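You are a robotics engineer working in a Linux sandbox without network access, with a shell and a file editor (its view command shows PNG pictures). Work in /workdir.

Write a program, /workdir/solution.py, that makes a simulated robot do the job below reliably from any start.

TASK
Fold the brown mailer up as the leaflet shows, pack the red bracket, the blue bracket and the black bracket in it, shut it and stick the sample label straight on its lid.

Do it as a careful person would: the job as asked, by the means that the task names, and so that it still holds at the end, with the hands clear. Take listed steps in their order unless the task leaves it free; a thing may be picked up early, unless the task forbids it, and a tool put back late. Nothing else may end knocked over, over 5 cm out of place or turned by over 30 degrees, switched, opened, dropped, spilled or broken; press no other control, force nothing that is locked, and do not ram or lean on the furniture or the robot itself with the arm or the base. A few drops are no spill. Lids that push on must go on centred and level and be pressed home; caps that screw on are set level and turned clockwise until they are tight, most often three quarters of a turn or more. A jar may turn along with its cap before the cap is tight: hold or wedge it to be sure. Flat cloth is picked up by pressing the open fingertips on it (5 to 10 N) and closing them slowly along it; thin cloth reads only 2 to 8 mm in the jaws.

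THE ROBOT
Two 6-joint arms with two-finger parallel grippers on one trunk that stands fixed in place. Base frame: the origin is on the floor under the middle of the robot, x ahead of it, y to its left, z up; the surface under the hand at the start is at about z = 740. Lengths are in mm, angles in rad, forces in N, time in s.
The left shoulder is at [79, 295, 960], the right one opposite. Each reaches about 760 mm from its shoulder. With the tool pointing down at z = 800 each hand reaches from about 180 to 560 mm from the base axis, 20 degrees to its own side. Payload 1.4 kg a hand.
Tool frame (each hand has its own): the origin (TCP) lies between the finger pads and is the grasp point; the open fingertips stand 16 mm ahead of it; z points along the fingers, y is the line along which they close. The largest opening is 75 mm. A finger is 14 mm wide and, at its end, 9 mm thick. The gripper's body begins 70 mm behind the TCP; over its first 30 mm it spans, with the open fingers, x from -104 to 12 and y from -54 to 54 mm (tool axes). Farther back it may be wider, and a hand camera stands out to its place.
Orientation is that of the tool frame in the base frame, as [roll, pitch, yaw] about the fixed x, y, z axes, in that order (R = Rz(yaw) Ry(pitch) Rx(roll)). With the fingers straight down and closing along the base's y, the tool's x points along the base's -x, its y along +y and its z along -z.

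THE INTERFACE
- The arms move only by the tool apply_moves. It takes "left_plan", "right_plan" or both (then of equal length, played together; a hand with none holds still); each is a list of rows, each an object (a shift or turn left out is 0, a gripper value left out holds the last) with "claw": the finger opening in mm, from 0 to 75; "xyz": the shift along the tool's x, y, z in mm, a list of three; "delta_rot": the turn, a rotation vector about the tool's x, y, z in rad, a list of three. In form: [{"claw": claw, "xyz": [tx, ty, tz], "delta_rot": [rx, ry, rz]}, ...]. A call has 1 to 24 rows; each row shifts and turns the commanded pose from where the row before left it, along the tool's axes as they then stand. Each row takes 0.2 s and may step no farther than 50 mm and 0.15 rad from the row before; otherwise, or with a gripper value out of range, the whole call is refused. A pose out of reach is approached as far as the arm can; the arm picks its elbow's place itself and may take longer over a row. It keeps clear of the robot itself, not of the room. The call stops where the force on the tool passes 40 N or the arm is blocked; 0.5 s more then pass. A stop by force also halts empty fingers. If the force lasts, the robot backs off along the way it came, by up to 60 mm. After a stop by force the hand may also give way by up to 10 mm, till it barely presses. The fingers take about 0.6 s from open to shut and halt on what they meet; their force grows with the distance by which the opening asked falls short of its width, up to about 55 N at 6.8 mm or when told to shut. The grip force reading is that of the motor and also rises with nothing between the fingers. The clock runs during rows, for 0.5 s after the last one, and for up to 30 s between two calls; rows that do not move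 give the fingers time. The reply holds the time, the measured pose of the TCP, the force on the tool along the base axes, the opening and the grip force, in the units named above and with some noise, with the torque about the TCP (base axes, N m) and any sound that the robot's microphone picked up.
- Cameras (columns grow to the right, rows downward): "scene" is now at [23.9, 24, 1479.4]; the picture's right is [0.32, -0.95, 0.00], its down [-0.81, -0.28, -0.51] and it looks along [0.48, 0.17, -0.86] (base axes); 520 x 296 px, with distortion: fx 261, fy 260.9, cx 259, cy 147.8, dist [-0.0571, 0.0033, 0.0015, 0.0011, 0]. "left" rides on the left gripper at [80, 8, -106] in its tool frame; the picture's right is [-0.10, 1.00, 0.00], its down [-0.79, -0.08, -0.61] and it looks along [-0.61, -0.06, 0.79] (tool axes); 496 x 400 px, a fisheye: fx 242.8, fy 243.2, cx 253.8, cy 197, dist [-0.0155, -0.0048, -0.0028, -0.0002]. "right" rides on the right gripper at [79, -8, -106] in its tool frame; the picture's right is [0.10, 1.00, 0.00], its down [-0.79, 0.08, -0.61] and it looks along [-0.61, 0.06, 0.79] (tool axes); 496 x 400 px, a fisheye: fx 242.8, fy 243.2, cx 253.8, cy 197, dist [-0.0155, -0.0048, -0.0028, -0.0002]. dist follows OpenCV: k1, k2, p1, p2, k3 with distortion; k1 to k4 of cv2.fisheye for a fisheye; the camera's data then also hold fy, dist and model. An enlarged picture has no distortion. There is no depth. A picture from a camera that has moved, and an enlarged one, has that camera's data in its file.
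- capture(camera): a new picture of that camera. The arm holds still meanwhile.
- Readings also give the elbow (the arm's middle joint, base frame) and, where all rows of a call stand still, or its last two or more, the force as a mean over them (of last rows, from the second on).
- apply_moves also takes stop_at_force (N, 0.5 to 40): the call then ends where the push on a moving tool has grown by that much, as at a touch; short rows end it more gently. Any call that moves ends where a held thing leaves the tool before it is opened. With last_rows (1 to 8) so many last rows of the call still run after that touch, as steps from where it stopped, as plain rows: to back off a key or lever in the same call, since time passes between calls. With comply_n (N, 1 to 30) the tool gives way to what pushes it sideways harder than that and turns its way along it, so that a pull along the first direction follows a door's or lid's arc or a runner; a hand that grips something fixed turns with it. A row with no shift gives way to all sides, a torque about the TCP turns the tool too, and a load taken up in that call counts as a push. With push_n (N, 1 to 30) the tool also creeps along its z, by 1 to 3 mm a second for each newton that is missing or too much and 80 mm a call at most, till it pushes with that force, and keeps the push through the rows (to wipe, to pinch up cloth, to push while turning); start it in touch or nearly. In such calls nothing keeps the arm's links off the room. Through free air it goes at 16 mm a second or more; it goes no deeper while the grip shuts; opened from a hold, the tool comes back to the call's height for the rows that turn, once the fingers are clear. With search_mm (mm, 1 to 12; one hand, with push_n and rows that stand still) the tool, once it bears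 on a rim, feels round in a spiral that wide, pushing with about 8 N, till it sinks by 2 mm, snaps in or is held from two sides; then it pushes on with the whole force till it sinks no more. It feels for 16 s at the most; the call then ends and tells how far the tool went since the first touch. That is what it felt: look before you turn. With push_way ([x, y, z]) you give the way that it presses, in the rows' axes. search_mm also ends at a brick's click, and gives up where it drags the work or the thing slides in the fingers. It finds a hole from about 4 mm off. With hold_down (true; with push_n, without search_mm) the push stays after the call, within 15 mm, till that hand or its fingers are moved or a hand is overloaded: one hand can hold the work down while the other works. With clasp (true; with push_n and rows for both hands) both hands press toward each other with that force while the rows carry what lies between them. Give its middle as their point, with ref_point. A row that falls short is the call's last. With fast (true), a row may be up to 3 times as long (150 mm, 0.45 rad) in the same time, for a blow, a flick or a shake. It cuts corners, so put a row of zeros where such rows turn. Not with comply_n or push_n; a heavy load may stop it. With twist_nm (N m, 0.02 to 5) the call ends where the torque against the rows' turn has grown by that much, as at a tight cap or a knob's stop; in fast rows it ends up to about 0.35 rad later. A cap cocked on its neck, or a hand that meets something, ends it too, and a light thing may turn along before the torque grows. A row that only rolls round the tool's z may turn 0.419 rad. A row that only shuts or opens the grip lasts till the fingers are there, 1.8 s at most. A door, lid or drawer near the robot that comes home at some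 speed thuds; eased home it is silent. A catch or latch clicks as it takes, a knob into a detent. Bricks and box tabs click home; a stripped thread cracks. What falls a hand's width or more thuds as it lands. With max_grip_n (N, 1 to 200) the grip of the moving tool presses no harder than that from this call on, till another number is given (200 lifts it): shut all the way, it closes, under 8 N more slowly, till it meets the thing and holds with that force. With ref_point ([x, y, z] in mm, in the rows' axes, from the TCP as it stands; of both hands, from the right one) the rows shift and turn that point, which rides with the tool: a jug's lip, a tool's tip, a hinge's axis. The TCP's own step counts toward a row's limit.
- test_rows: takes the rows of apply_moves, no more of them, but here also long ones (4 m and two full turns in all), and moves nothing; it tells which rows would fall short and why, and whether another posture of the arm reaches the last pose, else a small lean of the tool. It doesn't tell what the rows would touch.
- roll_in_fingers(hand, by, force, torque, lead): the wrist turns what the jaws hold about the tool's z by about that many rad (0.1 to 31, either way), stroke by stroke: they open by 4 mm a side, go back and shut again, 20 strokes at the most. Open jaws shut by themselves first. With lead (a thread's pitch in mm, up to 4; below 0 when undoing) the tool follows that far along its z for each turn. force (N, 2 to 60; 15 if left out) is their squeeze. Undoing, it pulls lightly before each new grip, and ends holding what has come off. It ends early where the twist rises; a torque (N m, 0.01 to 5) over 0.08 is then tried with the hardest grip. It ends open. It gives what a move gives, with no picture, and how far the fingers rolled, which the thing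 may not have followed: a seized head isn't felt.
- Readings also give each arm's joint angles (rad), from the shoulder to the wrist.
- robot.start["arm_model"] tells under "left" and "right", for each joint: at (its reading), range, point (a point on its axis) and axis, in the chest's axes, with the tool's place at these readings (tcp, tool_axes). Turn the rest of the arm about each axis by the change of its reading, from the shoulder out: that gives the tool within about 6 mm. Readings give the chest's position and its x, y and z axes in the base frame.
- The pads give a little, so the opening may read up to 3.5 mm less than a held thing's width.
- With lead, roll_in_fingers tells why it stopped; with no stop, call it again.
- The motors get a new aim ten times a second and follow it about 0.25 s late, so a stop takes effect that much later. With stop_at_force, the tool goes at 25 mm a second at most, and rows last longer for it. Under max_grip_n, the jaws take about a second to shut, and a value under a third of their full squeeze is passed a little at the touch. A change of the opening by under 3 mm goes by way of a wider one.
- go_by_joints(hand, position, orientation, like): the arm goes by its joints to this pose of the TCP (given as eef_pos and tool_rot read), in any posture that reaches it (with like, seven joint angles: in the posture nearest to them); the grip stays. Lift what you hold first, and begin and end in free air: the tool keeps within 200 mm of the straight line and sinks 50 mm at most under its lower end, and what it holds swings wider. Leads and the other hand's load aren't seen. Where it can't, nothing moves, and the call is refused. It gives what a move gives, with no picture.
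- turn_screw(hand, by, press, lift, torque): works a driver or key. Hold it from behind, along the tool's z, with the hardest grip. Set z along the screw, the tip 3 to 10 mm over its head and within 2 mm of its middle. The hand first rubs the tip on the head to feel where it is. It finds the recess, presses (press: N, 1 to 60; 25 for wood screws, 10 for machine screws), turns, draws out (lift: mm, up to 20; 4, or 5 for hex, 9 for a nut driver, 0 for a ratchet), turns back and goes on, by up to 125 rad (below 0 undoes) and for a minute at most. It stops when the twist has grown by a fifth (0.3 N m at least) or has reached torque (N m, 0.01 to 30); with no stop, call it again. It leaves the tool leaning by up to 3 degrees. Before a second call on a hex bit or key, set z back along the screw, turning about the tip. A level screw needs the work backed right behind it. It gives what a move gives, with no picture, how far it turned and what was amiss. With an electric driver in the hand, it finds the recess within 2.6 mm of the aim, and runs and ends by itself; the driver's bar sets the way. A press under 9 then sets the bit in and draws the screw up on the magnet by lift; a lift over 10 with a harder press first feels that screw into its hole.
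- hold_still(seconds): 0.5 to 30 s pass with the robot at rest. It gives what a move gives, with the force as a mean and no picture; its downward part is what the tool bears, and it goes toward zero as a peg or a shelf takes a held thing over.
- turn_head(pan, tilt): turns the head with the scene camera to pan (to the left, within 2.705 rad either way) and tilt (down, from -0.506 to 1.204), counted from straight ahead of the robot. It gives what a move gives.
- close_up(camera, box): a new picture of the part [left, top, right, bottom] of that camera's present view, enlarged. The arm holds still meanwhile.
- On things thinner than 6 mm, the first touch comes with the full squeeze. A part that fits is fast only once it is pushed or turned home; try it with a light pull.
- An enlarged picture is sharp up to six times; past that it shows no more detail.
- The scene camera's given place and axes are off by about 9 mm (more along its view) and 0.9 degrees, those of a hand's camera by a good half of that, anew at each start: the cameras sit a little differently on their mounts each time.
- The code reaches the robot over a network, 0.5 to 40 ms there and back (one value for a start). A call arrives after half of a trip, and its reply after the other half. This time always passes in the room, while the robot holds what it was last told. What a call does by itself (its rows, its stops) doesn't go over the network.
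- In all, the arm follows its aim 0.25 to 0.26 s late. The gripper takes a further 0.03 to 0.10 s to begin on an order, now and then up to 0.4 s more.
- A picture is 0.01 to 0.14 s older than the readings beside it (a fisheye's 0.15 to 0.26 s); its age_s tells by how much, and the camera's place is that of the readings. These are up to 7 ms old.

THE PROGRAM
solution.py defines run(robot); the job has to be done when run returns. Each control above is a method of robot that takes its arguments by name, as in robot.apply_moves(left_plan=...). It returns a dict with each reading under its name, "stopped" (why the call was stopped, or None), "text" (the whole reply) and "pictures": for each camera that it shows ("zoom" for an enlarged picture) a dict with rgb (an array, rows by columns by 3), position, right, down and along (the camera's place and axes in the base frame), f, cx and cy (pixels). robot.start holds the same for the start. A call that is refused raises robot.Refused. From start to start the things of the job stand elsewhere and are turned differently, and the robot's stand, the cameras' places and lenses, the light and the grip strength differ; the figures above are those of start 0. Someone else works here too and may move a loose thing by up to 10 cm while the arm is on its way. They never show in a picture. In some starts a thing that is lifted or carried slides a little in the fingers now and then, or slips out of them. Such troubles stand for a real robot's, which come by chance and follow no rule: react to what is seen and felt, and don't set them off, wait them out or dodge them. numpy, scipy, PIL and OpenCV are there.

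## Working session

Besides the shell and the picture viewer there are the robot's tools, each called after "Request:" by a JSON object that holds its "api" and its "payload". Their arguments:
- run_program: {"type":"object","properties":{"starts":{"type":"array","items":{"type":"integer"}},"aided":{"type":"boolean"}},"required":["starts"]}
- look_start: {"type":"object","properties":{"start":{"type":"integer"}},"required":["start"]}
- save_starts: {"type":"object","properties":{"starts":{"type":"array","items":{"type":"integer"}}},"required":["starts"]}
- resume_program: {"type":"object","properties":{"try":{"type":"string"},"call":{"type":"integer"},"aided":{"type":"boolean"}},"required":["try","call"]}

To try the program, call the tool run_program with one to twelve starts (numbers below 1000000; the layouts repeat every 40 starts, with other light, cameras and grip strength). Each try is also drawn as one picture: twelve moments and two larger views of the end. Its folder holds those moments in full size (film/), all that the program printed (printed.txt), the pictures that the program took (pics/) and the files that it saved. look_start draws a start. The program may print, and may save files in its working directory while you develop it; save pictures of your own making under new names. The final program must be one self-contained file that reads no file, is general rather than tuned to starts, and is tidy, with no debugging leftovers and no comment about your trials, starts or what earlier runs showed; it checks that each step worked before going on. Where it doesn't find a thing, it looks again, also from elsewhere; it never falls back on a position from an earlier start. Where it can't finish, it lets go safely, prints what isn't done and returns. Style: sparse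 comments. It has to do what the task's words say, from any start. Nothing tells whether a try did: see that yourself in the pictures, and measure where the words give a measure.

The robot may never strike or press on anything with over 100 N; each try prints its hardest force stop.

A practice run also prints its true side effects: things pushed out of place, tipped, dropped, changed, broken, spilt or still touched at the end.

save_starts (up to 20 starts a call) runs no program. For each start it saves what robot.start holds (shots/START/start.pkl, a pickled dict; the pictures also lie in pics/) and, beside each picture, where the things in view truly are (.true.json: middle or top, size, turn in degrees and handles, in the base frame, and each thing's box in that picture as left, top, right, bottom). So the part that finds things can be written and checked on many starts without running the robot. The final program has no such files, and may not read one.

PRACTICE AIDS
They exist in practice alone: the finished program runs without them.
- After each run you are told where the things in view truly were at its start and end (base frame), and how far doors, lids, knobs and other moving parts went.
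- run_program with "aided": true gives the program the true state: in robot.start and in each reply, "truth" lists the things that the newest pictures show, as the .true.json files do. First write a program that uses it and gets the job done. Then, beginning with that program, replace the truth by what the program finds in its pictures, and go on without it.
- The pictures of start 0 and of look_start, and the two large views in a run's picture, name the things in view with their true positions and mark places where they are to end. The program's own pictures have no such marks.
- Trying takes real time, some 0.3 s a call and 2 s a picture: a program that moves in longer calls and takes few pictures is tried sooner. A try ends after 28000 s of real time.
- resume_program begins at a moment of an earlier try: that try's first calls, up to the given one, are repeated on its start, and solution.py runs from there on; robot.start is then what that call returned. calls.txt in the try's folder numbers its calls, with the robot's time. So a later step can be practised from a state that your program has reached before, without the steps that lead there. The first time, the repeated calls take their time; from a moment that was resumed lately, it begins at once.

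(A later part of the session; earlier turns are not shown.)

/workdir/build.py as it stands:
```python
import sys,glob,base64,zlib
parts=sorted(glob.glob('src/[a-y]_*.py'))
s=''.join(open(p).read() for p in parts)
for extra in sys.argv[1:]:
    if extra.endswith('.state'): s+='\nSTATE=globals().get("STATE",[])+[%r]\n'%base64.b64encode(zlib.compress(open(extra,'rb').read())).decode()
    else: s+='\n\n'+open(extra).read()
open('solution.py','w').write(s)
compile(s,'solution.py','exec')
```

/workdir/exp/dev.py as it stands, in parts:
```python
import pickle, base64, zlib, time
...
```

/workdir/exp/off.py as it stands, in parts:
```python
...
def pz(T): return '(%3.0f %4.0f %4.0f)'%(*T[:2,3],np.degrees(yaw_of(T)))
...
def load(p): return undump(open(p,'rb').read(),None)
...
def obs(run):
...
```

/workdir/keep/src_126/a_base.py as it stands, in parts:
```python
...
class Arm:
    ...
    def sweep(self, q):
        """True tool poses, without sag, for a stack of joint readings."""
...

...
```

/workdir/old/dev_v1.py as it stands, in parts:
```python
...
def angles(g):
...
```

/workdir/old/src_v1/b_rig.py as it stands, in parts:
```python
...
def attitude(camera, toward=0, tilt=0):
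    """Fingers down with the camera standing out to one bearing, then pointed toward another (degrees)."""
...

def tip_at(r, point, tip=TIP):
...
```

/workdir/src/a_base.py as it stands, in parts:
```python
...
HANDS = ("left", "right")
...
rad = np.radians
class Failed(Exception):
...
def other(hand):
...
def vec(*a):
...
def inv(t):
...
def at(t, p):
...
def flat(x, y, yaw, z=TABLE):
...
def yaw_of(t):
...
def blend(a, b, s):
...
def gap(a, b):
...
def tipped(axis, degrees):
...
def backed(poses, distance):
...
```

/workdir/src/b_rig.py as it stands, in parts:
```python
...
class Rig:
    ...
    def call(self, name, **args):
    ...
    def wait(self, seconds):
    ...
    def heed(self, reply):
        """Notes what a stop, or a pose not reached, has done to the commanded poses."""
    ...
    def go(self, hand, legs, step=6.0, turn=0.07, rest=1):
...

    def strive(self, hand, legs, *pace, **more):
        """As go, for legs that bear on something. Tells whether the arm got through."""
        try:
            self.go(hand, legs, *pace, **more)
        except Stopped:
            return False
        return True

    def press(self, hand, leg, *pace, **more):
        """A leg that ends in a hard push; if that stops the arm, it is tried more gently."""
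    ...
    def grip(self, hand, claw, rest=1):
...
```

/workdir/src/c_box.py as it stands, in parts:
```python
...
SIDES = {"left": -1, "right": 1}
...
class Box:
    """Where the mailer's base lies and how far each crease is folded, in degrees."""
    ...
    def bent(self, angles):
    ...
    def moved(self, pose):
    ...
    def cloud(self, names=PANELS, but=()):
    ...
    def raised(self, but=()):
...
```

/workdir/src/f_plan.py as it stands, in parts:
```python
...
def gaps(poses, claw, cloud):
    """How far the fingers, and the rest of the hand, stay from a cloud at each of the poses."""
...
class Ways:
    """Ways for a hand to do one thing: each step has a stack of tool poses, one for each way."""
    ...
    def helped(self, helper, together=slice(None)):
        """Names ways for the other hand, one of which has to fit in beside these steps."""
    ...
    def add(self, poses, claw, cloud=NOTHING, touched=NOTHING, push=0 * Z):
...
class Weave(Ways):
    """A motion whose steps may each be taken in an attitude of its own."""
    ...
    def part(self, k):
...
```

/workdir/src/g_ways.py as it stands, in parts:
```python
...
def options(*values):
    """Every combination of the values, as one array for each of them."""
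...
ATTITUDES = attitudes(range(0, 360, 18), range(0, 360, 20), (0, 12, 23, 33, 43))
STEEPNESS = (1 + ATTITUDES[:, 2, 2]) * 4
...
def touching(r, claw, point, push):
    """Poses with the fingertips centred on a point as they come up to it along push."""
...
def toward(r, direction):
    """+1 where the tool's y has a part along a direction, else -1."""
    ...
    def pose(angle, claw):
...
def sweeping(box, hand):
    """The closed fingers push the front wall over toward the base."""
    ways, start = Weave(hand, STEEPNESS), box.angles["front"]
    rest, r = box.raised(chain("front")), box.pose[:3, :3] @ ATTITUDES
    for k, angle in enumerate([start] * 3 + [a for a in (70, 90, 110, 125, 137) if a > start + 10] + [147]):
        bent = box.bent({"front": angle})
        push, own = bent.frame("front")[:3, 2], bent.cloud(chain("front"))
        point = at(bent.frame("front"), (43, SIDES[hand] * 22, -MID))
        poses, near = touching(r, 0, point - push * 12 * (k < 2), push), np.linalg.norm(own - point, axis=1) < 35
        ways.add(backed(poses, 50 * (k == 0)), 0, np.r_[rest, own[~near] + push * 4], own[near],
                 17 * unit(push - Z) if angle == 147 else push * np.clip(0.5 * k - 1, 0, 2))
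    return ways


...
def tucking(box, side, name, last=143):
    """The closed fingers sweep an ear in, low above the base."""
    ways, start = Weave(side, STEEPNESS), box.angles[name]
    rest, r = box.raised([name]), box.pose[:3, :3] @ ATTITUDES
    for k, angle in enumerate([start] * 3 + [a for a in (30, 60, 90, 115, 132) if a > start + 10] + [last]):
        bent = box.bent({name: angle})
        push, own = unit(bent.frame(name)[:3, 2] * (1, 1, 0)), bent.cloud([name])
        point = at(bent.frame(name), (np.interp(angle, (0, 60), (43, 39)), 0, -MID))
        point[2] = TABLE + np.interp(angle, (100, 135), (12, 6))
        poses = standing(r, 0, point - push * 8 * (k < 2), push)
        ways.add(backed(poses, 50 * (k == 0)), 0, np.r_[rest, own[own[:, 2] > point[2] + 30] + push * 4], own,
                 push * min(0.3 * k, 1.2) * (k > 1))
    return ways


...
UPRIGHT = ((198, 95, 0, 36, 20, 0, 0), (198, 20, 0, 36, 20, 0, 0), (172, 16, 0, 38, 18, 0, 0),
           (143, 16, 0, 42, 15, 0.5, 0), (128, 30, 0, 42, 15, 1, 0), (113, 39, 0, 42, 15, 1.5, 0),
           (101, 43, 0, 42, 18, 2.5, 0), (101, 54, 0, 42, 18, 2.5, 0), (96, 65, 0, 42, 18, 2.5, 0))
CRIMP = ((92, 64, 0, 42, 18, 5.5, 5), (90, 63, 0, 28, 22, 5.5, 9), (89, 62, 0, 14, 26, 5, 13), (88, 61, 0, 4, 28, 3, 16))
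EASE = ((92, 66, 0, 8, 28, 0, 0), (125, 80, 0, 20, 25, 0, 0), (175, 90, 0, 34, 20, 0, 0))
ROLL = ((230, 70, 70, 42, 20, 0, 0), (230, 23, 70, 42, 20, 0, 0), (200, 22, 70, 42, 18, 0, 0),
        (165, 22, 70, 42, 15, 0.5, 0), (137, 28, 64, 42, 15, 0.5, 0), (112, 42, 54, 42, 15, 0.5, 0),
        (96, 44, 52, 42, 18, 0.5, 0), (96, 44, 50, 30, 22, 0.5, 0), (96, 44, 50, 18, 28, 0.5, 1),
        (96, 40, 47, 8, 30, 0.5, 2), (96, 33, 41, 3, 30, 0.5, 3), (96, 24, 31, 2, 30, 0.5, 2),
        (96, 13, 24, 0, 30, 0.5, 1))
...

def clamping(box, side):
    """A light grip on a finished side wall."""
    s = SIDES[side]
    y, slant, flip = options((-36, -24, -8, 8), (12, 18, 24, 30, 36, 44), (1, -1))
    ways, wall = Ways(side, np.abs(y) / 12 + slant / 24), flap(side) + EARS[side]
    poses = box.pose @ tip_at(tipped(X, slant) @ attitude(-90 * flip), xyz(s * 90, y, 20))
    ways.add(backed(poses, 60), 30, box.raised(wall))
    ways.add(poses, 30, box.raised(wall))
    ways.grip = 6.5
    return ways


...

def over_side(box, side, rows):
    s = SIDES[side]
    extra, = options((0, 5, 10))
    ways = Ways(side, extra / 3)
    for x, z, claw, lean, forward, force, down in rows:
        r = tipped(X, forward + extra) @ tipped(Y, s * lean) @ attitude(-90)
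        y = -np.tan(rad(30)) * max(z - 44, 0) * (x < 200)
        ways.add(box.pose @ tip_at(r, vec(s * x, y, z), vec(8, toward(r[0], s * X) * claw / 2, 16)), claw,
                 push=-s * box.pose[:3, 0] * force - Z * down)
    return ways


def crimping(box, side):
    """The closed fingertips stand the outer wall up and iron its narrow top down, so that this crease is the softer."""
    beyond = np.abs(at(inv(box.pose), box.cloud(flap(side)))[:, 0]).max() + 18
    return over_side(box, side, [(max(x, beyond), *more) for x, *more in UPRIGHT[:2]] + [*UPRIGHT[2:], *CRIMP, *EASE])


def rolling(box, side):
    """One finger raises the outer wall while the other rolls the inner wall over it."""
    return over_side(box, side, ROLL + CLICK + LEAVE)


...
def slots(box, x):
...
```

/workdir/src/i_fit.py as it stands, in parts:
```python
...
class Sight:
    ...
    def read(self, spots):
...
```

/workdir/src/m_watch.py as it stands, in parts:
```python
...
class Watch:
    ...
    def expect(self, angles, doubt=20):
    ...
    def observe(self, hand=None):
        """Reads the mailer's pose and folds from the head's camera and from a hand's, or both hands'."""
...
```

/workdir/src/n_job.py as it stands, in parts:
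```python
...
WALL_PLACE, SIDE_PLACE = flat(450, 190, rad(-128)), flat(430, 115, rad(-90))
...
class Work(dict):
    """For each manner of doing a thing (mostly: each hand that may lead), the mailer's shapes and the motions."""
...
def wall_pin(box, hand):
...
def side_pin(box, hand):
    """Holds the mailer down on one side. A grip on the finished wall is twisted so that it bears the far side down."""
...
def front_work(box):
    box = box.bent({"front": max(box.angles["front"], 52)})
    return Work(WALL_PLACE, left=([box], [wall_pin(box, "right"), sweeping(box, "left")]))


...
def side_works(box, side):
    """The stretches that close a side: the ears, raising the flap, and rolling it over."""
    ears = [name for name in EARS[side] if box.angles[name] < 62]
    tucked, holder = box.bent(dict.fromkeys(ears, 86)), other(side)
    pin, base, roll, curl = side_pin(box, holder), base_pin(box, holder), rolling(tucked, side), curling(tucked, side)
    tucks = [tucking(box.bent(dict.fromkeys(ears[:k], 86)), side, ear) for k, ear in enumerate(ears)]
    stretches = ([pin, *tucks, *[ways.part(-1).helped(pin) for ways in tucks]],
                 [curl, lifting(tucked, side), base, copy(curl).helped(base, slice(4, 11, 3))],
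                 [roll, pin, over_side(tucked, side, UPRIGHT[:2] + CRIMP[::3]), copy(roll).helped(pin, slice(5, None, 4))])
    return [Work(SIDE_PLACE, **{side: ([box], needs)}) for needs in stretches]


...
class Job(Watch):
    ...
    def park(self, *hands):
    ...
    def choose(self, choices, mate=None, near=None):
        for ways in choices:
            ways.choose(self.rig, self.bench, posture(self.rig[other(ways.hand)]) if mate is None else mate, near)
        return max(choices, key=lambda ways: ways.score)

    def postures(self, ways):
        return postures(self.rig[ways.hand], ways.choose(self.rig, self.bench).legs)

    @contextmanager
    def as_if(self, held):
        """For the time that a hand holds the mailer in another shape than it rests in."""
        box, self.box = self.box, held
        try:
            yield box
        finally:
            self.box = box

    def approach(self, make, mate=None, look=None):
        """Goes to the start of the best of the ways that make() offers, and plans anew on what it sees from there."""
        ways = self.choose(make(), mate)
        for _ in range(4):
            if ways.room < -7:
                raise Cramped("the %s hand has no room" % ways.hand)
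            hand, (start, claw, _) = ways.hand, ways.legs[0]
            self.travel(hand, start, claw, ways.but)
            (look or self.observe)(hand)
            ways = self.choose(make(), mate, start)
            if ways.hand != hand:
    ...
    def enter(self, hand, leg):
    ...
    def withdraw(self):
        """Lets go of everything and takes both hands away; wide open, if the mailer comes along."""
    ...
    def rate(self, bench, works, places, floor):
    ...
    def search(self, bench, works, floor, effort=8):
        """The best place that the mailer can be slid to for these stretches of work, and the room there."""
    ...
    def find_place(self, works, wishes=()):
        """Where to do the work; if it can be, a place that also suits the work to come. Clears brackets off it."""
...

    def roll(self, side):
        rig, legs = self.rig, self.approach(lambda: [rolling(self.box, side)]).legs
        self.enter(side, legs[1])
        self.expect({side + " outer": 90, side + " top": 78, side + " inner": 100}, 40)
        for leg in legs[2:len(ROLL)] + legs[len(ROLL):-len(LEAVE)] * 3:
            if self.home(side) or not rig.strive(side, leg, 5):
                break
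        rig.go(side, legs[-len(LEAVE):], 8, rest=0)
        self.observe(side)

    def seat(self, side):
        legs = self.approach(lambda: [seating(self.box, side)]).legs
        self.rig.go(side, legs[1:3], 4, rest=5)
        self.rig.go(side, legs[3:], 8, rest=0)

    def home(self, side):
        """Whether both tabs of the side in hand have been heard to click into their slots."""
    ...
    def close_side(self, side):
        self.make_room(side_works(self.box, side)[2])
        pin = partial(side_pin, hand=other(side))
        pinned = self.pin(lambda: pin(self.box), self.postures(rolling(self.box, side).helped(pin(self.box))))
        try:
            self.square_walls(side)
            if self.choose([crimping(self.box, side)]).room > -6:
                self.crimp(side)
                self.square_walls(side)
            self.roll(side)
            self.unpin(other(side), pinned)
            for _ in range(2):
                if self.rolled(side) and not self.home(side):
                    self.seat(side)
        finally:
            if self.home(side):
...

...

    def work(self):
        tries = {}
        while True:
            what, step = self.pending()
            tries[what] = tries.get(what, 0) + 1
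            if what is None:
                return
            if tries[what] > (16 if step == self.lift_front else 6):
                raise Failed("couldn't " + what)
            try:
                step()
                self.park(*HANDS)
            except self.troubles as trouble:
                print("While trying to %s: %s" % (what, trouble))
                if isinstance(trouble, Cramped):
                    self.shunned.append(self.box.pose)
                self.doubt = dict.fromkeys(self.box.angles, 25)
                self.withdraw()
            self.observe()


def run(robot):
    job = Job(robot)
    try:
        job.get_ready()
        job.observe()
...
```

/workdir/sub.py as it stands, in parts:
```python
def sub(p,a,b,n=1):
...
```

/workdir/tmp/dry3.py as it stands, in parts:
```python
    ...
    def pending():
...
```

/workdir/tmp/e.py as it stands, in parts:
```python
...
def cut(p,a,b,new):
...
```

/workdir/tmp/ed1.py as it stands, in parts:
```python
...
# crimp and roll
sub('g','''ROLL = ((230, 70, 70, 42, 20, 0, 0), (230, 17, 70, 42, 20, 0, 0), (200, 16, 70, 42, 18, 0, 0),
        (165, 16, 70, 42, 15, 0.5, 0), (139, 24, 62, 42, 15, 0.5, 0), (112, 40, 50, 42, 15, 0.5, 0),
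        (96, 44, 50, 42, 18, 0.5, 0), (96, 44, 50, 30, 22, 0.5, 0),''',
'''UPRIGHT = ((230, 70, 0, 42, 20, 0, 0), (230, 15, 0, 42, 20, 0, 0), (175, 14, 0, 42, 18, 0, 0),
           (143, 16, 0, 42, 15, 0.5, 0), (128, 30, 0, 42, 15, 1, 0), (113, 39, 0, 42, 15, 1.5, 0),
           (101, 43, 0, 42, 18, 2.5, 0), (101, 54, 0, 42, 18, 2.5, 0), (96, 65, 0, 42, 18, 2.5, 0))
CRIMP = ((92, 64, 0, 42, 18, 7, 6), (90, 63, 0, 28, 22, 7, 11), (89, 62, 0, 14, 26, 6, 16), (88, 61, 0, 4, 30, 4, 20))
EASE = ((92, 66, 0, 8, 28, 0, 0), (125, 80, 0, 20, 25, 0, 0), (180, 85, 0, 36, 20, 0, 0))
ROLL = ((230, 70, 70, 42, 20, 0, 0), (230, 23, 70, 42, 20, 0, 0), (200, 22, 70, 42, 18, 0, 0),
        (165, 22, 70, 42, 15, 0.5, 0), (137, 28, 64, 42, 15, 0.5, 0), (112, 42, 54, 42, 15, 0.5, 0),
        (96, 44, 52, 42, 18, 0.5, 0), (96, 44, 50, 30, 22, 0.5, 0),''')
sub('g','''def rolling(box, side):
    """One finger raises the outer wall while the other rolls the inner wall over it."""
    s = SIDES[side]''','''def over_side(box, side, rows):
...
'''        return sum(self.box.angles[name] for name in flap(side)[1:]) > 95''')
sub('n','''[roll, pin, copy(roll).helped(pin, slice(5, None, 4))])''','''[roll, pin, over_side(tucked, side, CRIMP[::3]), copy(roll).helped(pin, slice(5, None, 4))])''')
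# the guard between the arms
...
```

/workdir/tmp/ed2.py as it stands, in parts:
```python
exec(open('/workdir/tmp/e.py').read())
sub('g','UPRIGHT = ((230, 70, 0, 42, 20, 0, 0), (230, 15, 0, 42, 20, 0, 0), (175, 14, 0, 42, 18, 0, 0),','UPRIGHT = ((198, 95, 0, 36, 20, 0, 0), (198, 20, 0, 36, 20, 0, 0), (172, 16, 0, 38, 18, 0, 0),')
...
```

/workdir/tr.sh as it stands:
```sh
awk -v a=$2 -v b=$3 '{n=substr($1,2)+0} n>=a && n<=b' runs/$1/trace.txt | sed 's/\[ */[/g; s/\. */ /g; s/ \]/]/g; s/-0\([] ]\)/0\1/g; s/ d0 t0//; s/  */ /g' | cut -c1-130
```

View /workdir/tmp/m.png

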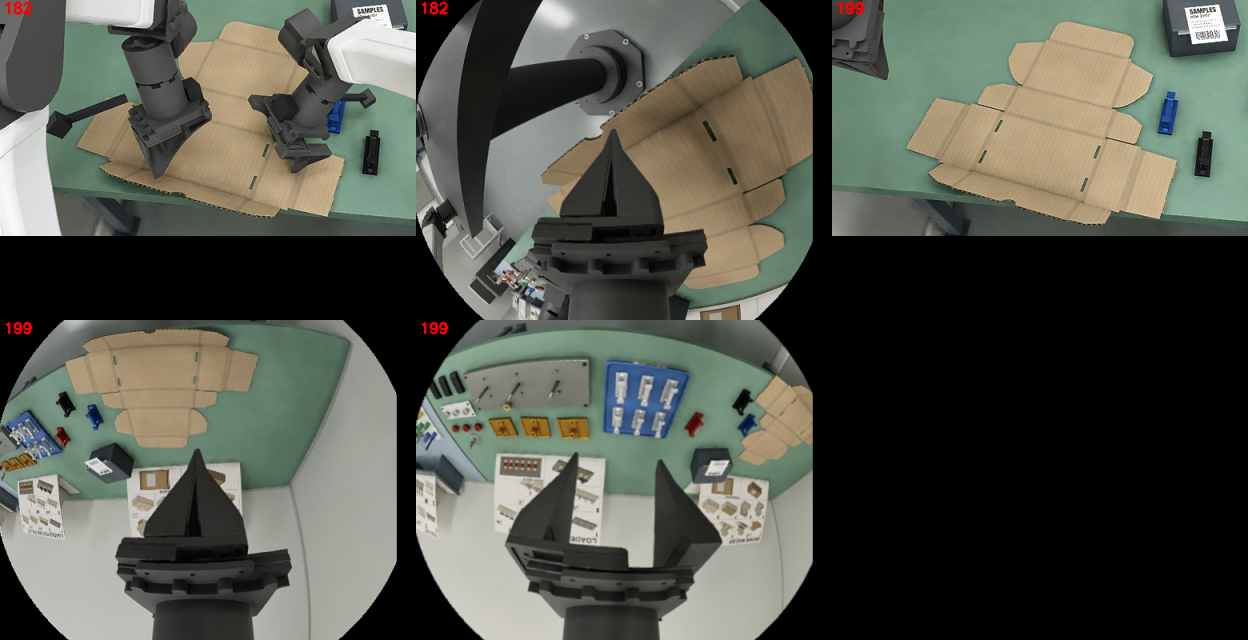

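```bash
cd /workdir; cat > tmp/w3.py <<'E'
exec(open('exp/off.py').read())
for d in ['135_start43','134_start59','134_start79']:
    last=0
    for o in obs(d):
        if o['kind']=='box' and 'right wing' in o['true'][2]:
            w=o['true'][1]['right wing']
            if abs(w-last)>6: print(d,o['call'],o['step'],'rw %.0f'%w,'back %.0f'%o['true'][1]['back'],'yaw %.0f'%np.degrees(yaw_of(o['true'][0])),o['true'][0][:2,3].round()); last=w
E
OMP_NUM_THREADS=1 python3 tmp/w3.py; bash tr.sh 135_start43 688 703;  sed -n 250,330p src/f_plan.py
```

```text
135_start43 384 set_back rw -9 back 0 yaw -152 [491. 268.]
135_start43 747 raise_flap rw 51 back 85 yaw -100 [417. 180.]
135_start43 871 close_side rw 88 back 84 yaw -79 [388. 104.]
135_start43 883 close_side rw 80 back 84 yaw -93 [388.  87.]
135_start43 898 close_side rw 71 back 83 yaw -111 [ 348. -247.]
134_start59 403 set_back rw -8 back -0 yaw -133 [455. 289.]
134_start59 611 tuck_ears rw 41 back 84 yaw -120 [421. 232.]
134_start59 646 raise_flap rw 48 back 83 yaw -91 [420. 252.]
134_start59 694 raise_flap rw 56 back 83 yaw -90 [422. 259.]
134_start59 777 close_side rw 87 back 83 yaw -98 [397. 201.]
134_start79 380 set_back rw -8 back 0 yaw -141 [474. 251.]
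134_start79 705 tuck_ears rw 43 back 85 yaw -118 [421. 212.]
134_start79 740 raise_flap rw 57 back 85 yaw -89 [439. 234.]
134_start79 842 close_side rw 76 back 83 yaw -67 [393. 275.]
134_start79 933 close_side rw 84 back 84 yaw -80 [413. 254.]
134_start79 1076 fold_flaps rw 172 back 84 yaw -109 [ 320. -123.]
134_start79 1123 fold_flaps rw 103 back 88 yaw -105 [ 326. -127.]
#694 m r [135 85 16] err [7 -1 -2] [0 -1 0] w0 0/0 g39 F2 
#697 m r [60 31 14] err [-5 3 2] [1 0 -1] w0 0/0 g38 F4 
#698 w r [61 31 13] err [-4 3 1] [1 0 -1] w0 0/0 g38 F5 
#700 m r [124 -7 56] err [-8 -1 -6] [-1 -1 0] w0 0/0 g38 F3 
#703 m l [-90 -34 19] err [-1 0 -1] [0 0 0] w9 0/6 g32 F7 
        scores = self.scores(free, near)
        self.way = k = np.argmax(scores)
        self.room, self.score = free[k], scores[k]
        self.legs = [(poses[k], claw, push) for poses, claw, _, _, push in self.steps]
        return self

    def groups(self):
        return [self.steps]

    @cached_property
    def sample(self):
        """Some of the ways that keep clear of the mailer itself."""
        samples = []
        for steps in self.groups():
            order, own = np.random.default_rng(0).permutation(len(steps[0][0])), np.zeros(0)
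            while len(own) < len(order) and (own >= 4).sum() < 48:
                some = order[len(own):len(own) + 256]
                own = np.r_[own, np.min([elbow_room(poses[some], *more[:3]) for poses, *more in steps], 0)]
            samples.append(order[:len(own)][own >= min(own.max() - 4, 4)][:48])
        return samples

    def placed(self, rig, bench, shifts, floor):
        """The room of the best way, with the mailer moved by each of the shifts."""
        least = np.full(len(shifts), 99.0)
        for steps, good in zip(self.groups(), self.sample):
            best = np.full(len(shifts), -99.0)
            for some in np.split(good, [6]):
                live = np.flatnonzero((least > floor) & (best < np.minimum(least, 18)))
                free = np.full((len(live), len(some)), 99.0)
                for check in (lambda poses, *_: reach(rig[self.hand], poses),
                              lambda poses, claw, push: leeway(rig[self.hand], bench, poses, claw, None, self.but, push)):
                    for poses, claw, _, _, push in steps:
                        n, k = np.nonzero(free > np.maximum(best[live], floor)[:, None])
                        free[n, k] = np.minimum(free[n, k], check(shifts[live[n]] @ poses[some[k]], claw,
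                                                                  shifts[live[n], :3, :3] @ push))
                best[live] = np.maximum(best[live], free.max(1, initial=-99))
            least = np.minimum(least, best)
        for n in np.flatnonzero(least > floor) if self.helper else ():
            steps, helping = self.sampled(shifts[n]), self.helper.sampled(shifts[n])
            free = self.rooms(rig[self.hand], bench, None, steps)
            least[n] = self.shared(rig, bench, steps, helping, free, np.argsort(-free)[:4]).max()
        return least

    def sampled(self, shift):
        return [(shift @ poses[self.sample[0]], claw, NOTHING, NOTHING, shift[:3, :3] @ push) for poses, claw, _, _, push in self.steps]


class Weave(Ways):
    """A motion whose steps may each be taken in an attitude of its own."""

    def groups(self):
        return [[step] for step in self.steps]

    def part(self, k):
        ways = Ways(self.hand, self.cost)
        ways.add(*self.steps[k])
        return ways

    def choose(self, rig, bench, mate=None, near=None):
        arm = rig[self.hand]
        frees = [self.rooms(arm, bench, mate, steps) for steps in self.groups()]
        total, before, trail = np.zeros(1), None, []
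        for (poses, *_), free in zip(self.steps, frees):
            cost = np.maximum(16 - free, 0) ** 2 / 16 + self.cost + (0 if trail else self.straying(near))
            keep = np.argsort(cost)[:260]
            q = np.nan_to_num(arm.ik(poses[keep]), nan=9)
            turning = np.zeros(len(q)) if before is None else ((before[:, None] - q) ** 2 * (4, 2, 2, 2, 2, 1)).sum(-1)
            sums = total[:, None] + 8 * turning
            total, before = sums.min(0) + cost[keep], q
            trail.append((keep, sums.argmin(0)))
        k, picks = total.argmin(), []
        for keep, came in trail[::-1]:
            picks.insert(0, keep[k])
            k = came[k]
        self.room = self.score = min(free[k] for free, k in zip(frees, picks))
        self.legs = [(poses[k], claw, push) for (poses, claw, _, _, push), k in zip(self.steps, picks)]
        return self


class Beside:
    """Ways to pick a thing off the bench, for one of which the mailer has to leave room."""
```

```bash
cd /workdir; cat > tmp/w4.py <<'E'
exec(open('exp/off.py').read())
import sys
for d,c in [('135_start43',690),('134_start59',600),('134_start79',695),('135_start45',0),('135_start57',0),('134_start44',0),('134_start76',0)]:
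    L=open('runs/%s/log.txt'%d).read(); m=re.search(r'^tuck_ears rig #(\d+)',L,re.M); j=load('runs/%s/s%s.state'%(d,m[1]))
    end=int(re.search(r'^raise_flap rig #(\d+)',L,re.M)[1])
    o=[o for o in obs(d) if o['kind']=='box' and int(m[1])<o['call']<end and o['true'][1]['right front ear']>60][0]
    j.box=Box(o['true'][0],o['true'][1]); b=j.box=j.box.bent({'right back ear':min(j.box.angles['right back ear'],0),'right wing':-8})
    pin=j.choose([side_pin(b,'left')],j.postures(tucking(b,'right','right back ear').part(-1)))
    w=j.choose([tucking(b,'right','right back ear')],postures(j.rig['left'],pin.legs[1:]))
    P=[l[0] for l in w.legs]; P+=P[-2:-5:-1]+[backed(P[-4],60)]
    wing=b.cloud(['right wing','lid'])
    print(d,'yaw %.0f'%np.degrees(yaw_of(b.pose)),'room %.0f'%w.room,[' '.join('%.0f'%g for g in gaps(np.array([blend(p,q,s) for s in (0,.33,.67)]),0,wing).min(0)) for p,q in zip(P,P[1:]+P[-1:])])
    print('    turn',[round(np.degrees(gap(p,q)[1])) for p,q in zip(P,P[1:])],'body',[tuple(at(inv(b.pose)@p,(-100,0,-80)).round().astype(int).tolist()) for p in P[1:9:2]])
E
OMP_NUM_THREADS=1 python3 tmp/w4.py
```

```text
135_start43 yaw -120 room 2 ['28 27 24', '22 20 17', '14 6 10', '12 10 9', '9 -12 -3', '2 -3 5', '19 16 11', '7 7 8', '6 8 7', '7 11 16', '19 5 -3', '2 11 26', '28 28 28']
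    turn [0, 0, 27, 19, 43, 50, 21, 18, 18, 21, 50, 0] body [(172, 202, 80), (174, 144, 111), (112, 42, 155), (38, -32, 136)]
134_start59 yaw -119 room 4 ['27 22 18', '16 15 14', '12 9 9', '12 9 8', '9 -7 -1', '6 -4 3', '21 18 13', '9 9 10', '8 10 9', '9 13 18', '21 3 -4', '6 19 28', '28 28 28']
    turn [10, 0, 34, 19, 27, 68, 21, 18, 18, 21, 68, 0] body [(122, 175, 128), (174, 145, 111), (137, 60, 148), (38, -31, 136)]
134_start79 yaw -116 room 1 ['28 28 23', '14 13 12', '11 11 11', '12 10 9', '9 -11 -3', '3 -3 6', '19 19 16', '15 14 12', '10 12 14', '15 16 19', '19 6 -3', '3 12 27', '28 28 28']
    turn [0, 0, 18, 19, 43, 50, 0, 0, 0, 0, 50, 0] body [(150, 168, 130), (174, 144, 111), (112, 42, 155), (56, -8, 148)]
135_start45 yaw -89 room 4 ['28 28 28', '25 23 21', '18 17 19', '22 20 17', '15 12 12', '12 10 8', '4 4 5', '6 5 5', '5 5 5', '6 5 4', '4 8 10', '12 23 28', '28 28 28']
    turn [0, 0, 0, 0, 35, 0, 21, 8, 8, 21, 0, 0] body [(217, 182, 68), (218, 141, 68), (223, 64, 68), (194, 31, 78)]
135_start57 yaw -100 room 1 ['28 28 28', '28 28 28', '28 27 22', '17 7 11', '17 16 15', '13 11 9', '5 6 7', '7 5 3', '1 3 5', '7 7 6', '5 9 11', '13 24 28', '28 28 28']
    turn [0, 0, 21, 11, 0, 0, 10, 0, 0, 10, 0, 0] body [(237, 169, 49), (252, 107, 54), (223, 64, 68), (200, 66, 46)]
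134_start44 yaw -97 room 1 ['22 19 18', '16 15 12', '6 13 19', '18 7 10', '16 15 14', '12 14 15', '16 12 10', '7 4 2', '1 2 4', '7 10 12', '16 15 14', '12 23 28', '28 28 28']
    turn [0, 24, 0, 11, 0, 10, 0, 0, 0, 0, 10, 0] body [(232, 152, 83), (252, 107, 54), (223, 64, 68), (200, 65, 46)]
134_start76 yaw -99 room 1 ['28 28 21', '14 21 25', '28 27 22', '18 6 10', '16 15 14', '12 10 8', '4 6 7', '7 5 3', '1 3 5', '7 7 6', '4 8 10', '12 23 28', '28 28 28']
    turn [0, 10, 21, 11, 0, 0, 10, 0, 0, 10, 0, 0] body [(230, 169, 66), (252, 107, 54), (223, 64, 68), (200, 66, 46)]
```

```bash
cd /workdir; cat tmp/e.py; cat > tmp/p1.py <<'E'
exec(open('/workdir/tmp/e.py').read())
# back ear: keep the hand's body outboard
sub('g','''    ways, start = Weave(side, STEEPNESS), box.angles[name]
    rest, r = box.raised([name]), box.pose[:3, :3] @ ATTITUDES
''','''    clear = (SIDES[side] * (ATTITUDES @ (-100, 0, -80))[:, 0] > 45) | ("front" in name)
    ways, start = Weave(side, STEEPNESS[clear]), box.angles[name]
    rest, r = box.raised([name]), box.pose[:3, :3] @ ATTITUDES[clear]
''')
sub('g','''"""The closed fingers sweep an ear in, low above the base."""''','''"""The closed fingers sweep an ear in, low above the base; by the lid, with the hand's body outside its wing."""''')
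E
python3 tmp/p1.py; python3 build.py exp/dev.py tmp/cfg.py exp/aid.py; cat exp/off.py | head -12; cat > tmp/w5.py <<'E'
exec(open('exp/off.py').read())
import sys
for d in sorted(glob.glob('runs/13[45]_*')):
  d=d[5:]; L=open('runs/%s/log.txt'%d).read()
  for sd,side in (('lef','left'),('rig','right')):
    m=re.search(r'^tuck_ears %s #(\d+).*\n +place (stay|\(.*?\))'%sd,L,re.M)
    if not m: continue
    j=load('runs/%s/s%s.state'%(d,m[1])); b0=j.box
    if m[2]!='stay':
        x,y,a=map(float,m[2][1:-1].split()); j.box=j.box.moved(flat(x,y,rad(a)))
    b=j.box=j.box.bent({side+' front ear':84})
    pin=j.choose([side_pin(b,other(side))],j.postures(tucking(b,side,side+' back ear').part(-1)))
    w=j.choose([tucking(b,side,side+' back ear')],postures(j.rig[other(side)],pin.legs[1:]))
    P=[l[0] for l in w.legs]; P+=P[-2:-5:-1]+[backed(P[-4],60)]
    wing=b.cloud([side+' wing','lid'])
    print(d.replace('_start',':'),sd[0],m[2],'%.0f'%w.room,'%.0f'%min(gaps(np.array([blend(p,q,s) for s in (0,.33,.67)]),0,wing).min() for p,q in zip(P,P[1:])),end=' | ')
E
OMP_NUM_THREADS=1 python3 tmp/w5.py
```

```text
import sys,glob; sys.path.insert(0,'/workdir')
from sub import sub
def cut(p,a,b,new):
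    f=glob.glob('/workdir/src/%s_*.py'%p)[0]; s=open(f).read(); i=s.index(a); j=s.index(b,i) if b else len(s); open(f,'w').write(s[:i]+new+s[j:])
import glob,base64,zlib,types,pickle,time
for _p in sorted(glob.glob('/workdir/src/[a-y]_*.py')): exec(open(_p).read())
np.set_printoptions(suppress=True,linewidth=200,precision=2)
LAY=pickle.load(open('/workdir/tmp/lay.pkl','rb')); EDGE=pickle.load(open('/workdir/tmp/edge.pkl','rb'))
def layout(n,brackets=False):
    rig=Rig(types.SimpleNamespace(start=pickle.load(open('/workdir/shots/%d/start.pkl'%n,'rb'))))
    L,E=LAY[n],EDGE[n]; P=lambda t,z=TABLE: flat(*t['centre'][:2],rad(t['yaw']),z)
    b=Bench(); b.front=E['front']; lab=P(L['sample label'],815)
    b.put('feeder',lab,(-60,60),(-18,102),(-75,2)); b.put('label',lab,(-32,32),(-42,40),(-8,8))
    t=E['tray']; b.put('tray',np.eye(4),t[:2],t[2:],(700,782))
    b.put('wall',np.eye(4),(0,1200),(t[3]+850,1500),(600,1600)); b.put('leaflet',np.eye(4),(b.front+425,1500),(-900,900),(600,1600))
    B={c:P(L[c+' bracket']) for c in ('red','blue','black')}
134:41 l (400 230 -90) 5 1 | 134:42 l (400 180 -100) 2 5 | 134:44 l (460 180 -80) 4 1 | 134:44 r (440 255 -100) -0 -0 | 134:47 l (500 80 -60) 0 0 | 134:51 l (360 180 -100) 5 1 | 134:51 r (400 205 -100) 3 3 | 134:52 l (520 105 -70) 1 1 | 134:52 r (440 155 -100) 1 1 | 134:53 l (400 155 -100) 6 4 | 134:56 l (440 205 -80) 4 2 | 134:59 l (400 205 -100) 4 1 | 134:59 r (420 230 -120) -6 -8 | 134:63 l (380 155 -90) 5 1 | 134:76 l (460 130 -80) 4 1 | 134:76 r (420 230 -100) 1 1 | 134:79 l (460 180 -70) -1 3 | 134:79 r (420 205 -120) -5 -10 | 135:43 l (340 280 -100) 4 4 | 135:43 r (400 130 -120) -7 -7 | 135:45 l (420 130 -90) 5 1 | 135:45 r (420 205 -90) 4 4 | 135:48 l (420 155 -80) 4 2 | 135:50 l (440 105 -90) 4 2 | 135:55 l (460 155 -80) 4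 1 | 135:57 l (440 180 -90) 4 4 | 135:57 r (480 230 -100) 0 0 | 135:58 l (400 255 -90) 4 2 | 135:61 l (400 180 -100) 4 2 | 135:64 l (420 155 -90) 4 1 | 135:65 l (360 130 -110) 4 1 | 
```

```bash
cd /workdir; sed -n 122,126p src/b_rig.py; grep -n "def grip" -A8 src/b_rig.py; cat > tmp/p2.py <<'E'
exec(open('/workdir/tmp/e.py').read())
cut('g','ROLL = (','def clamping','''ROLL = ((230, 70, 70, 42, 20, 0, 0), (230, 17, 70, 42, 20, 0, 0), (200, 16, 70, 42, 18, 0, 0),
        (165, 16, 70, 42, 17, 0.5, 0), (139, 24, 62, 42, 17, 0.5, 0), (112, 40, 50, 42, 17, 0.5, 0),
        (96, 44, 50, 42, 19, 0.5, 0), (96, 44, 50, 30, 23, 0.5, 0), (96, 44, 50, 18, 28, 0.5, 1),
        (96, 40, 47, 8, 30, 0.5, 2), (96, 33, 41, 3, 30, 0.5, 3), (96, 24, 31, 2, 30, 0.5, 2),
        (96, 13, 24, 0, 30, 0.5, 1))
CLICK = ((97, 9, 11, -4, 30, 0, 0), (99, 12, 24, -2, 30, 0, 0), (99, 30, 24, -3, 30, 0, 0), (99, 30, 12, -6, 30, 0, 0),
         (97, 14, 12, -6, 30, 0, 8), (99, 12, 24, -2, 30, 0, 0))
DRAG = ((101, 34, 24, -3, 30, 0, 0), (94, 34, 0, -6, 30, 0, 0), (92, 22, 0, -6, 30, 0, 16), (94, 22, 0, -6, 30, 0, 0),
        (101, 20, 24, -3, 30, 0, 0))
LEAVE = ((104, 22, 60, 0, 30, 0, 0), (108, 84, 60, 0, 30, 0, 0))


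''')
cut('g','def over_side','def crimping','''def over_side(box, side, rows):
    """The hand leans and keeps toward the front, so that its body passes before the lid's wing."""
    s, wing = SIDES[side], side + " wing"
    extra, = options((0, 5, 10))
    ways, cloud = Ways(side, extra / 3), box.bent({wing: min(box.angles[wing], 12)}).cloud([wing, "lid", "front"])
    for x, z, claw, lean, forward, force, down in rows:
        r = tipped(X, forward + extra * (lean > 15)) @ tipped(Y, s * lean) @ attitude(-90)
        y = -12 - np.tan(rad(20)) * max(z - 44, 0) * (x < 200)
        ways.add(box.pose @ tip_at(r, vec(s * x, y, z), vec(8, toward(r[0], s * X) * claw / 2, 16)), claw, cloud,
                 push=-s * box.pose[:3, 0] * force - Z * down)
    return ways


''')
sub('g','ROLL + CLICK + LEAVE)','ROLL + CLICK + DRAG + LEAVE)')
sub('g','''        poses, near = touching(r, 0, point - push * 12 * (k < 2), push), np.linalg.norm(own - point, axis=1) < 35
''','''        poses = touching(r, 0, point - (push * 8 + box.pose[:3, 1] * 12) * (k < 2), push)
        near = (np.linalg.norm(own - point, axis=1) < 35) & (k > 1)
''')
sub('g','np.r_[rest, own[~near] + push * 4], own[near],','np.r_[rest, own[~near] + push * 4 * (k > 1)], own[near],')
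sub('n','''    return Work(WALL_PLACE, left=([box], [wall_pin(box, "right"), sweeping(box, "left")]))''','''    pin, sweep = wall_pin(box, "right"), sweeping(box, "left")
    return Work(WALL_PLACE, left=([box], [pin, sweep, sweep.part(1).helped(pin), sweep.part(-1).helped(pin)]))''')
sub('n','[roll, pin, over_side(tucked, side, UPRIGHT[:2] + CRIMP[::3]), copy(roll).helped(pin, slice(5, None, 4))]','[roll, pin, copy(roll).helped(pin, slice(5, None, 4))]')
cut('n','    def roll(self','    def seat(','''    def drag(self, side, legs, squeeze):
        """The jaws pinch the rolled wall and slide down it, which draws the inner wall's tabs down to their slots."""
        rig, (pose, claw, push) = self.rig, legs[2]
        rig.go(side, legs[0], 5)
        with rig.gently(side, squeeze):
            rig.go(side, legs[1], 5, rest=5)
            rig.press(side, (pose, claw, push * squeeze / 9), 3)
            rig.wait(4)
            rig.go(side, legs[3], 5, rest=0)
        rig.go(side, legs[4], 5)

    def roll(self, side):
        rig, legs = self.rig, self.approach(lambda: [rolling(self.box, side)]).legs
        self.enter(side, legs[1])
        self.expect({side + " outer": 90, side + " top": 78, side + " inner": 100}, 40)
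        for leg in legs[2:len(ROLL)] + legs[len(ROLL):len(ROLL + CLICK)] * 2:
            if self.home(side) or not rig.strive(side, leg, 5):
                break
        else:
            for squeeze in (9, 12, 15, 12):
                if not self.home(side):
                    self.drag(side, legs[len(ROLL + CLICK):], squeeze)
        rig.go(side, legs[-len(LEAVE):], 8, rest=0)
        self.observe(side)

''')
sub('n','''            if self.choose([crimping(self.box, side)]).room > -6:''','''            if self.box.angles[side + " inner"] > 45 and self.choose([crimping(self.box, side)]).room > -4:''')
sub('b','''    def strive(self''','''    @contextmanager
    def gently(self, hand, force):
        """For the time that a grip is to squeeze no harder than a force."""
        still = {hand + "_plan": [{"xyz": [0, 0, 0]}]}
        self.heed(self.call("apply_moves", max_grip_n=force, **still))
        try:
            yield
        finally:
            self.grip(hand, self[hand].width + 6, 0)
            self.heed(self.call("apply_moves", max_grip_n=200, **still))

    def strive(self''')
cut('n','    def work(self)','\n\ndef run','''    def work(self):
        """Where a step is cramped, or fails again and again, the mailer's place is shunned for its next try."""
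        tries = {}
        while True:
            what, step = self.pending()
            tries[what] = tries.get(what, 0) + 1
            if what is None:
                return
            if tries[what] > (16 if step == self.lift_front else 6):
                raise Failed("couldn't " + what)
            if tries[what] == 1:
                self.shunned = []
            elif tries[what] > 2 and step != self.lift_front:
                self.shunned.append(self.box.pose)
            try:
                step()
                self.park(*HANDS)
            except self.troubles as trouble:
                print("While trying to %s: %s" % (what, trouble))
                if isinstance(trouble, (Cramped, Stopped)):
                    self.shunned.append(self.box.pose)
                self.doubt = dict.fromkeys(self.box.angles, 25)
                self.withdraw()
            self.observe()
''')
E
python3 tmp/p2.py; grep -n "^class .*Failed\|^class Failed" -A2 src/a_base.py; cat tmp/dry3.py | head -60
```

```text
    def go(self, hand, legs, step=6.0, turn=0.07, rest=1):
        self.move(step, turn, rest, **{hand: legs})

    def strive(self, hand, legs, *pace, **more):
156:    def grip(self, hand, claw, rest=1):
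157-        self.play([{hand: (self[hand].command, claw)}] * (1 + rest))
158-
159-    def look(self, camera, box=None):
160-        if box is None:
161-            pic = self.call("capture", camera=camera)["pictures"][camera]
162-        else:
163-            pic = self.call("close_up", camera=camera, box=[int(b) for b in box])["pictures"]["zoom"]
164-        eye = self.eyes[camera]
20:class Failed(Exception):
21-    pass
22-
--
24:class Stopped(Failed):
25-    """The arm met more resistance than the robot allows."""
26-
--
28:class Cramped(Failed):
29-    """There is no room for a motion."""
30-
--
32:class Lost(Failed):
33-    """The mailer isn't seen lying on the bench."""
34-
exec(open('/workdir/exp/dry.py').read().rsplit('if __name__',1)[0])
_mk=mkjob
def go(st,n):
    global mkjob
    j0=load('runs/%s.state'%st); mkjob=lambda *a: j0; j=dry(0); pe=j.pending; cnt=[0]; print('=====',st)
    def pending():
        w,s=pe(); cnt[0]+=1
        return (None,None) if cnt[0]>n else (w,s)
    j.pending=pending; j.work()
for a in sys.argv[1:]:
    st,n=a.split(':'); go(st,int(n))
```

```bash
cd /workdir; cat > tmp/p3.py <<'E'
exec(open('/workdir/tmp/e.py').read())
sub('g','''DRAG = ((101, 34, 24, -3, 30, 0, 0), (94, 34, 0, -6, 30, 0, 0), (92, 22, 0, -6, 30, 0, 16), (94, 22, 0, -6, 30, 0, 0),''','''DRAG = ((101, 34, 24, -3, 30, 0, 0), (92, 34, 0, -6, 30, 0, 0), (92, 22, 0, -6, 30, 0, 16), (92, 22, 0, -6, 30, 0, 0),''')
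E
python3 tmp/p3.py; cat > tmp/w6.py <<'E'
exec(open('exp/off.py').read())
import sys
for d in sorted(glob.glob('runs/13[45]_*')):
  d=d[5:]; L=open('runs/%s/log.txt'%d).read()
  for sd,side in (('lef','left'),('rig','right')):
    m=re.search(r'^close_side %s #(\d+).*\n +place (stay|\(.*?\))'%sd,L,re.M)
    if not m: continue
    j=load('runs/%s/s%s.state'%(d,m[1]))
    if m[2]!='stay':
        x,y,a=map(float,m[2][1:-1].split()); j.box=j.box.moved(flat(x,y,rad(a)))
    b=j.box=j.box.bent({'front':85,'back':86}); pin=side_pin(b,other(side))
    p=j.choose([pin],j.postures(rolling(b,side).helped(pin)))
    w=j.choose([rolling(b,side)],postures(j.rig[other(side)],p.legs[1:]))
    print(d.replace('_start',':'),sd[0],pz(b.pose),'pin%.0f roll%.0f x%d'%(p.room,w.room,w.way),end=' | ')
print()
for d in sorted(glob.glob('runs/135_*')):
    d=d[5:]; L=open('runs/%s/log.txt'%d).read()
    m=re.search(r'^set_front #(\d+).*\n +place (stay|\(.*?\))',L,re.M); j=load('runs/%s/s%s.state'%(d,m[1])); t=time.time()
    pl=j.find_place([front_work(j.box)]); b=j.box=j.box.moved(pl); t=time.time()-t
    p=j.choose([wall_pin(b,'right')],j.postures(sweeping(b,'left'))); w=j.choose([sweeping(b,'left')],postures(j.rig['right'],p.legs[1:]))
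    print(d[-2:],m[2],'->',pz(pl),'%.0f'%j.rate(j.bench,[front_work(b)],pl[None],-12)[0],'f%.0f pin%.0f sweep%.0f %.0fs'%(b.angles['front'],p.room,w.room,t))
E
OMP_NUM_THREADS=1 python3 tmp/w6.py
```

```text
134:41 l (419 155 -100) pin12 roll8 x1 | 134:42 l (400 186 -100) pin10 roll8 x1 | 134:44 l (460 184 -80) pin10 roll8 x1 | 134:44 r (500 80 -110) pin8 roll8 x0 | 134:47 l (420 105 -100) pin6 roll8 x1 | 134:51 l (440 130 -70) pin6 roll1 x0 | 134:52 l (519 106 -70) pin12 roll8 x1 | 134:52 r (439 152 -99) pin12 roll12 x1 | 134:53 l (402 156 -100) pin8 roll8 x1 | 134:56 l (440 105 -90) pin5 roll8 x1 | 134:59 l (401 207 -100) pin12 roll8 x1 | 134:59 r (400 205 -100) pin0 roll0 x1 | 134:63 l (419 132 -110) pin10 roll8 x1 | 134:76 l (461 132 -80) pin8 roll8 x1 | 134:76 r (500 132 -100) pin10 roll10 x0 | 134:79 l (420 105 -110) pin14 roll3 x1 | 134:79 r (400 255 -80) pin11 roll-99 x0 | 135:43 l (420 155 -100) pin12 roll8 x1 | 135:43 r (380 105 -80) pin3 roll2 x1 | 135:45 l (500 155 -70) pin8 roll8 x1 | 135:45 r (418 203 -89) pin6 roll9 x0 | 135:48 l (422 158 -80) pin5 roll2 x0 | 135:50 l (440 108 -91) pin14 roll13 x2 | 135:55 l (461 158 -80) pin10 roll8 x1 | 135:57 l (538 110 -70) pin7 roll7 x1 | 135:57 r (416 233 -79) pin11 roll3 x0 | 135:58 l (440 130 -90) pin10 roll8 x1 | 135:61 l (440 180 -100) pin10 roll3 x1 | 135:64 l (419 162 -90) pin12 roll8 x1 | 135:65 l (380 130 -110) pin14 roll8 x1 | 
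43 (380 305 -130) -> (380 305 -130) 20 f49 pin11 sweep14 5s
45 stay -> (420 187 -109) 15 f64 pin7 sweep10 0s
48 (460 205 -130) -> (460 205 -130) 23 f48 pin11 sweep14 2s
50 (400 180 -110) -> (400 180 -110) 4 f77 pin7 sweep10 4s
54 (380 230 -100) -> (420 305 -140) 9 f46 pin9 sweep12 9s
55 (440 280 -140) -> (440 280 -140) 13 f48 pin9 sweep14 11s
57 stay -> (491 227 -120) 11 f49 pin11 sweep8 0s
58 stay -> (437 216 -126) 12 f48 pin11 sweep11 0s
60 (340 255 -70) -> (300 330 -110) 8 f72 pin11 sweep8 4sTraceback (most recent call last):
  File "/workdir/tmp/w6.py", line 19, in <module>
    pl=j.find_place([front_work(j.box)]); b=j.box=j.box.moved(pl); t=time.time()-t
  File "<string>", line 361, in find_place
  File "<string>", line 744, in shelve
  File "<string>", line 710, in carry
  File "<string>", line 163, in approach
  File "<string>", line 127, in travel
  File "<string>", line 124, in go
  File "<string>", line 119, in move
  File "<string>", line 260, in order
ValueError: operands could not be broadcast together with shapes (5,7) (6,) 
```

```bash
cd /workdir; cat > tmp/w7.py <<'E'
exec(open('exp/off.py').read())
for d in ['135_start43','134_start59','134_start79']:
    L=open('runs/%s/log.txt'%d).read(); m=re.search(r'^tuck_ears rig #(\d+)',L,re.M); j=load('runs/%s/s%s.state'%(d,m[1])); t=time.time(); side='right'
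    j.shelve=lambda c: print('shelve',c)
    work,*later=side_works(j.box,side); pl=j.find_place([work],later); t=time.time()-t
    b=j.box=j.box.moved(pl).bent({side+' front ear':84})
    pin=j.choose([side_pin(b,other(side))],j.postures(tucking(b,side,side+' back ear').part(-1)))
    w=j.choose([tucking(b,side,side+' back ear')],postures(j.rig[other(side)],pin.legs[1:]))
    P=[l[0] for l in w.legs]; P+=P[-2:-5:-1]+[backed(P[-4],60)]
    wing=b.cloud([side+' wing','lid'])
    print(d,pz(pl),'%.0f'%w.room,'%.0f'%min(gaps(np.array([blend(p,q,s) for s in (0,.33,.67)]),0,wing).min() for p,q in zip(P,P[1:])),'%.0fs'%t)
E
OMP_NUM_THREADS=1 python3 tmp/w7.py
```

```text
shelve blue
shelve black
135_start43 (400 80 -90) 4 3 11s
shelve red
shelve blue
shelve black
134_start59 (360 30 -90) -4 -2 21s
134_start79 (360 180 -80) 4 3 10s
```

```bash
cd /workdir; sed -i 's/^for d in sorted(glob.glob(.runs\/13\[45\]_\*.)):/for d in []:/; s/glob.glob(.runs\/135_\*.)/glob.glob("runs\/135_start6[145]")/; s/; t=time.time()$/; t=time.time(); j.shelve=lambda c: (print("shelve",c),j.bench.blocks.pop(c))/' tmp/w6.py; OMP_NUM_THREADS=1 python3 tmp/w6.py; OMP_NUM_THREADS=1 python3 tmp/dry3.py 135_start48/s421:1 2>&1 | tail -8 | cut -c1-200
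```

```text
shelve red
shelve blue
61 (320 255 -80) -> (400 230 -120) 18 f50 pin11 sweep8 12s
64 stay -> (442 223 -98) 10 f45 pin10 sweep1 0s
65 (380 205 -130) -> (380 205 -130) 12 f47 pin10 sweep7 2s
  File "<string>", line 189, in pin
  File "<string>", line 19, in approach
  File "<string>", line 163, in approach
  File "<string>", line 127, in travel
  File "<string>", line 124, in go
  File "<string>", line 119, in move
  File "<string>", line 260, in order
ValueError: operands could not be broadcast together with shapes (5,7) (6,) 
```

```bash
cd /workdir; grep -n "DRAG" src/*.py | cut -c1-120; sed -i 's/\bDRAG\b/DRAW/g' src/g_ways.py; cat > tmp/dup.py <<'E'
import ast,glob,collections
c=collections.Counter()
for f in sorted(glob.glob('/workdir/src/*.py')):
    for n in ast.parse(open(f).read()).body:
        if isinstance(n,(ast.FunctionDef,ast.ClassDef)): c[n.name]+=1
        if isinstance(n,ast.Assign):
            for t in n.targets:
                for x in ast.walk(t):
                    if isinstance(x,ast.Name): c[x.id]+=1
print('duplicates',[k for k,v in c.items() if v>1])
E
python3 tmp/dup.py;  OMP_NUM_THREADS=1 python3 tmp/dry3.py 135_start48/s421:1 2>&1 | tail -8 | cut -c1-200
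```

```text
src/a_base.py:145:DRAG = vec(2.5, 7, 4, 4, 6, 4.5) / 1000  # how far friction makes each joint trail, rad
src/a_base.py:260:        lead = DRAG * self.trend - self.bias
src/g_ways.py:321:DRAG = ((101, 34, 24, -3, 30, 0, 0), (92, 34, 0, -6, 30, 0, 0), (92, 22, 0, -6, 30, 0, 16), (92, 22, 0
src/g_ways.py:369:    return over_side(box, side, ROLL + CLICK + DRAG + LEAVE)
duplicates []
===== 135_start48/s421
roll the left wall over (422 158 -80)
   place (422 158 -80) 8 [] 3s
   close_side/pin right room 8 2s
   square_walls/nudge_wall left room 17 1s
   square_walls/nudge_wall left room 27 1s
   close_side/roll left room 2 0s
tuck the right ears in (422 158 -80)
```

```bash
cd /workdir; sed -i '1s/.*/STOP=(); MAXFAIL=4; STEPS=40; TMAX=2600; UNAIDED=True; SEEN=("roll",); WATCHED=[s+p for s in SIDES for p in (" outer"," top"," inner")]+["back"]/' tmp/cfg.py; python3 build.py exp/dev.py tmp/cfg.py exp/aid.py; cp -r src keep/src_136; python3 -m py_compile solution.py
```

```text
(no output)
```

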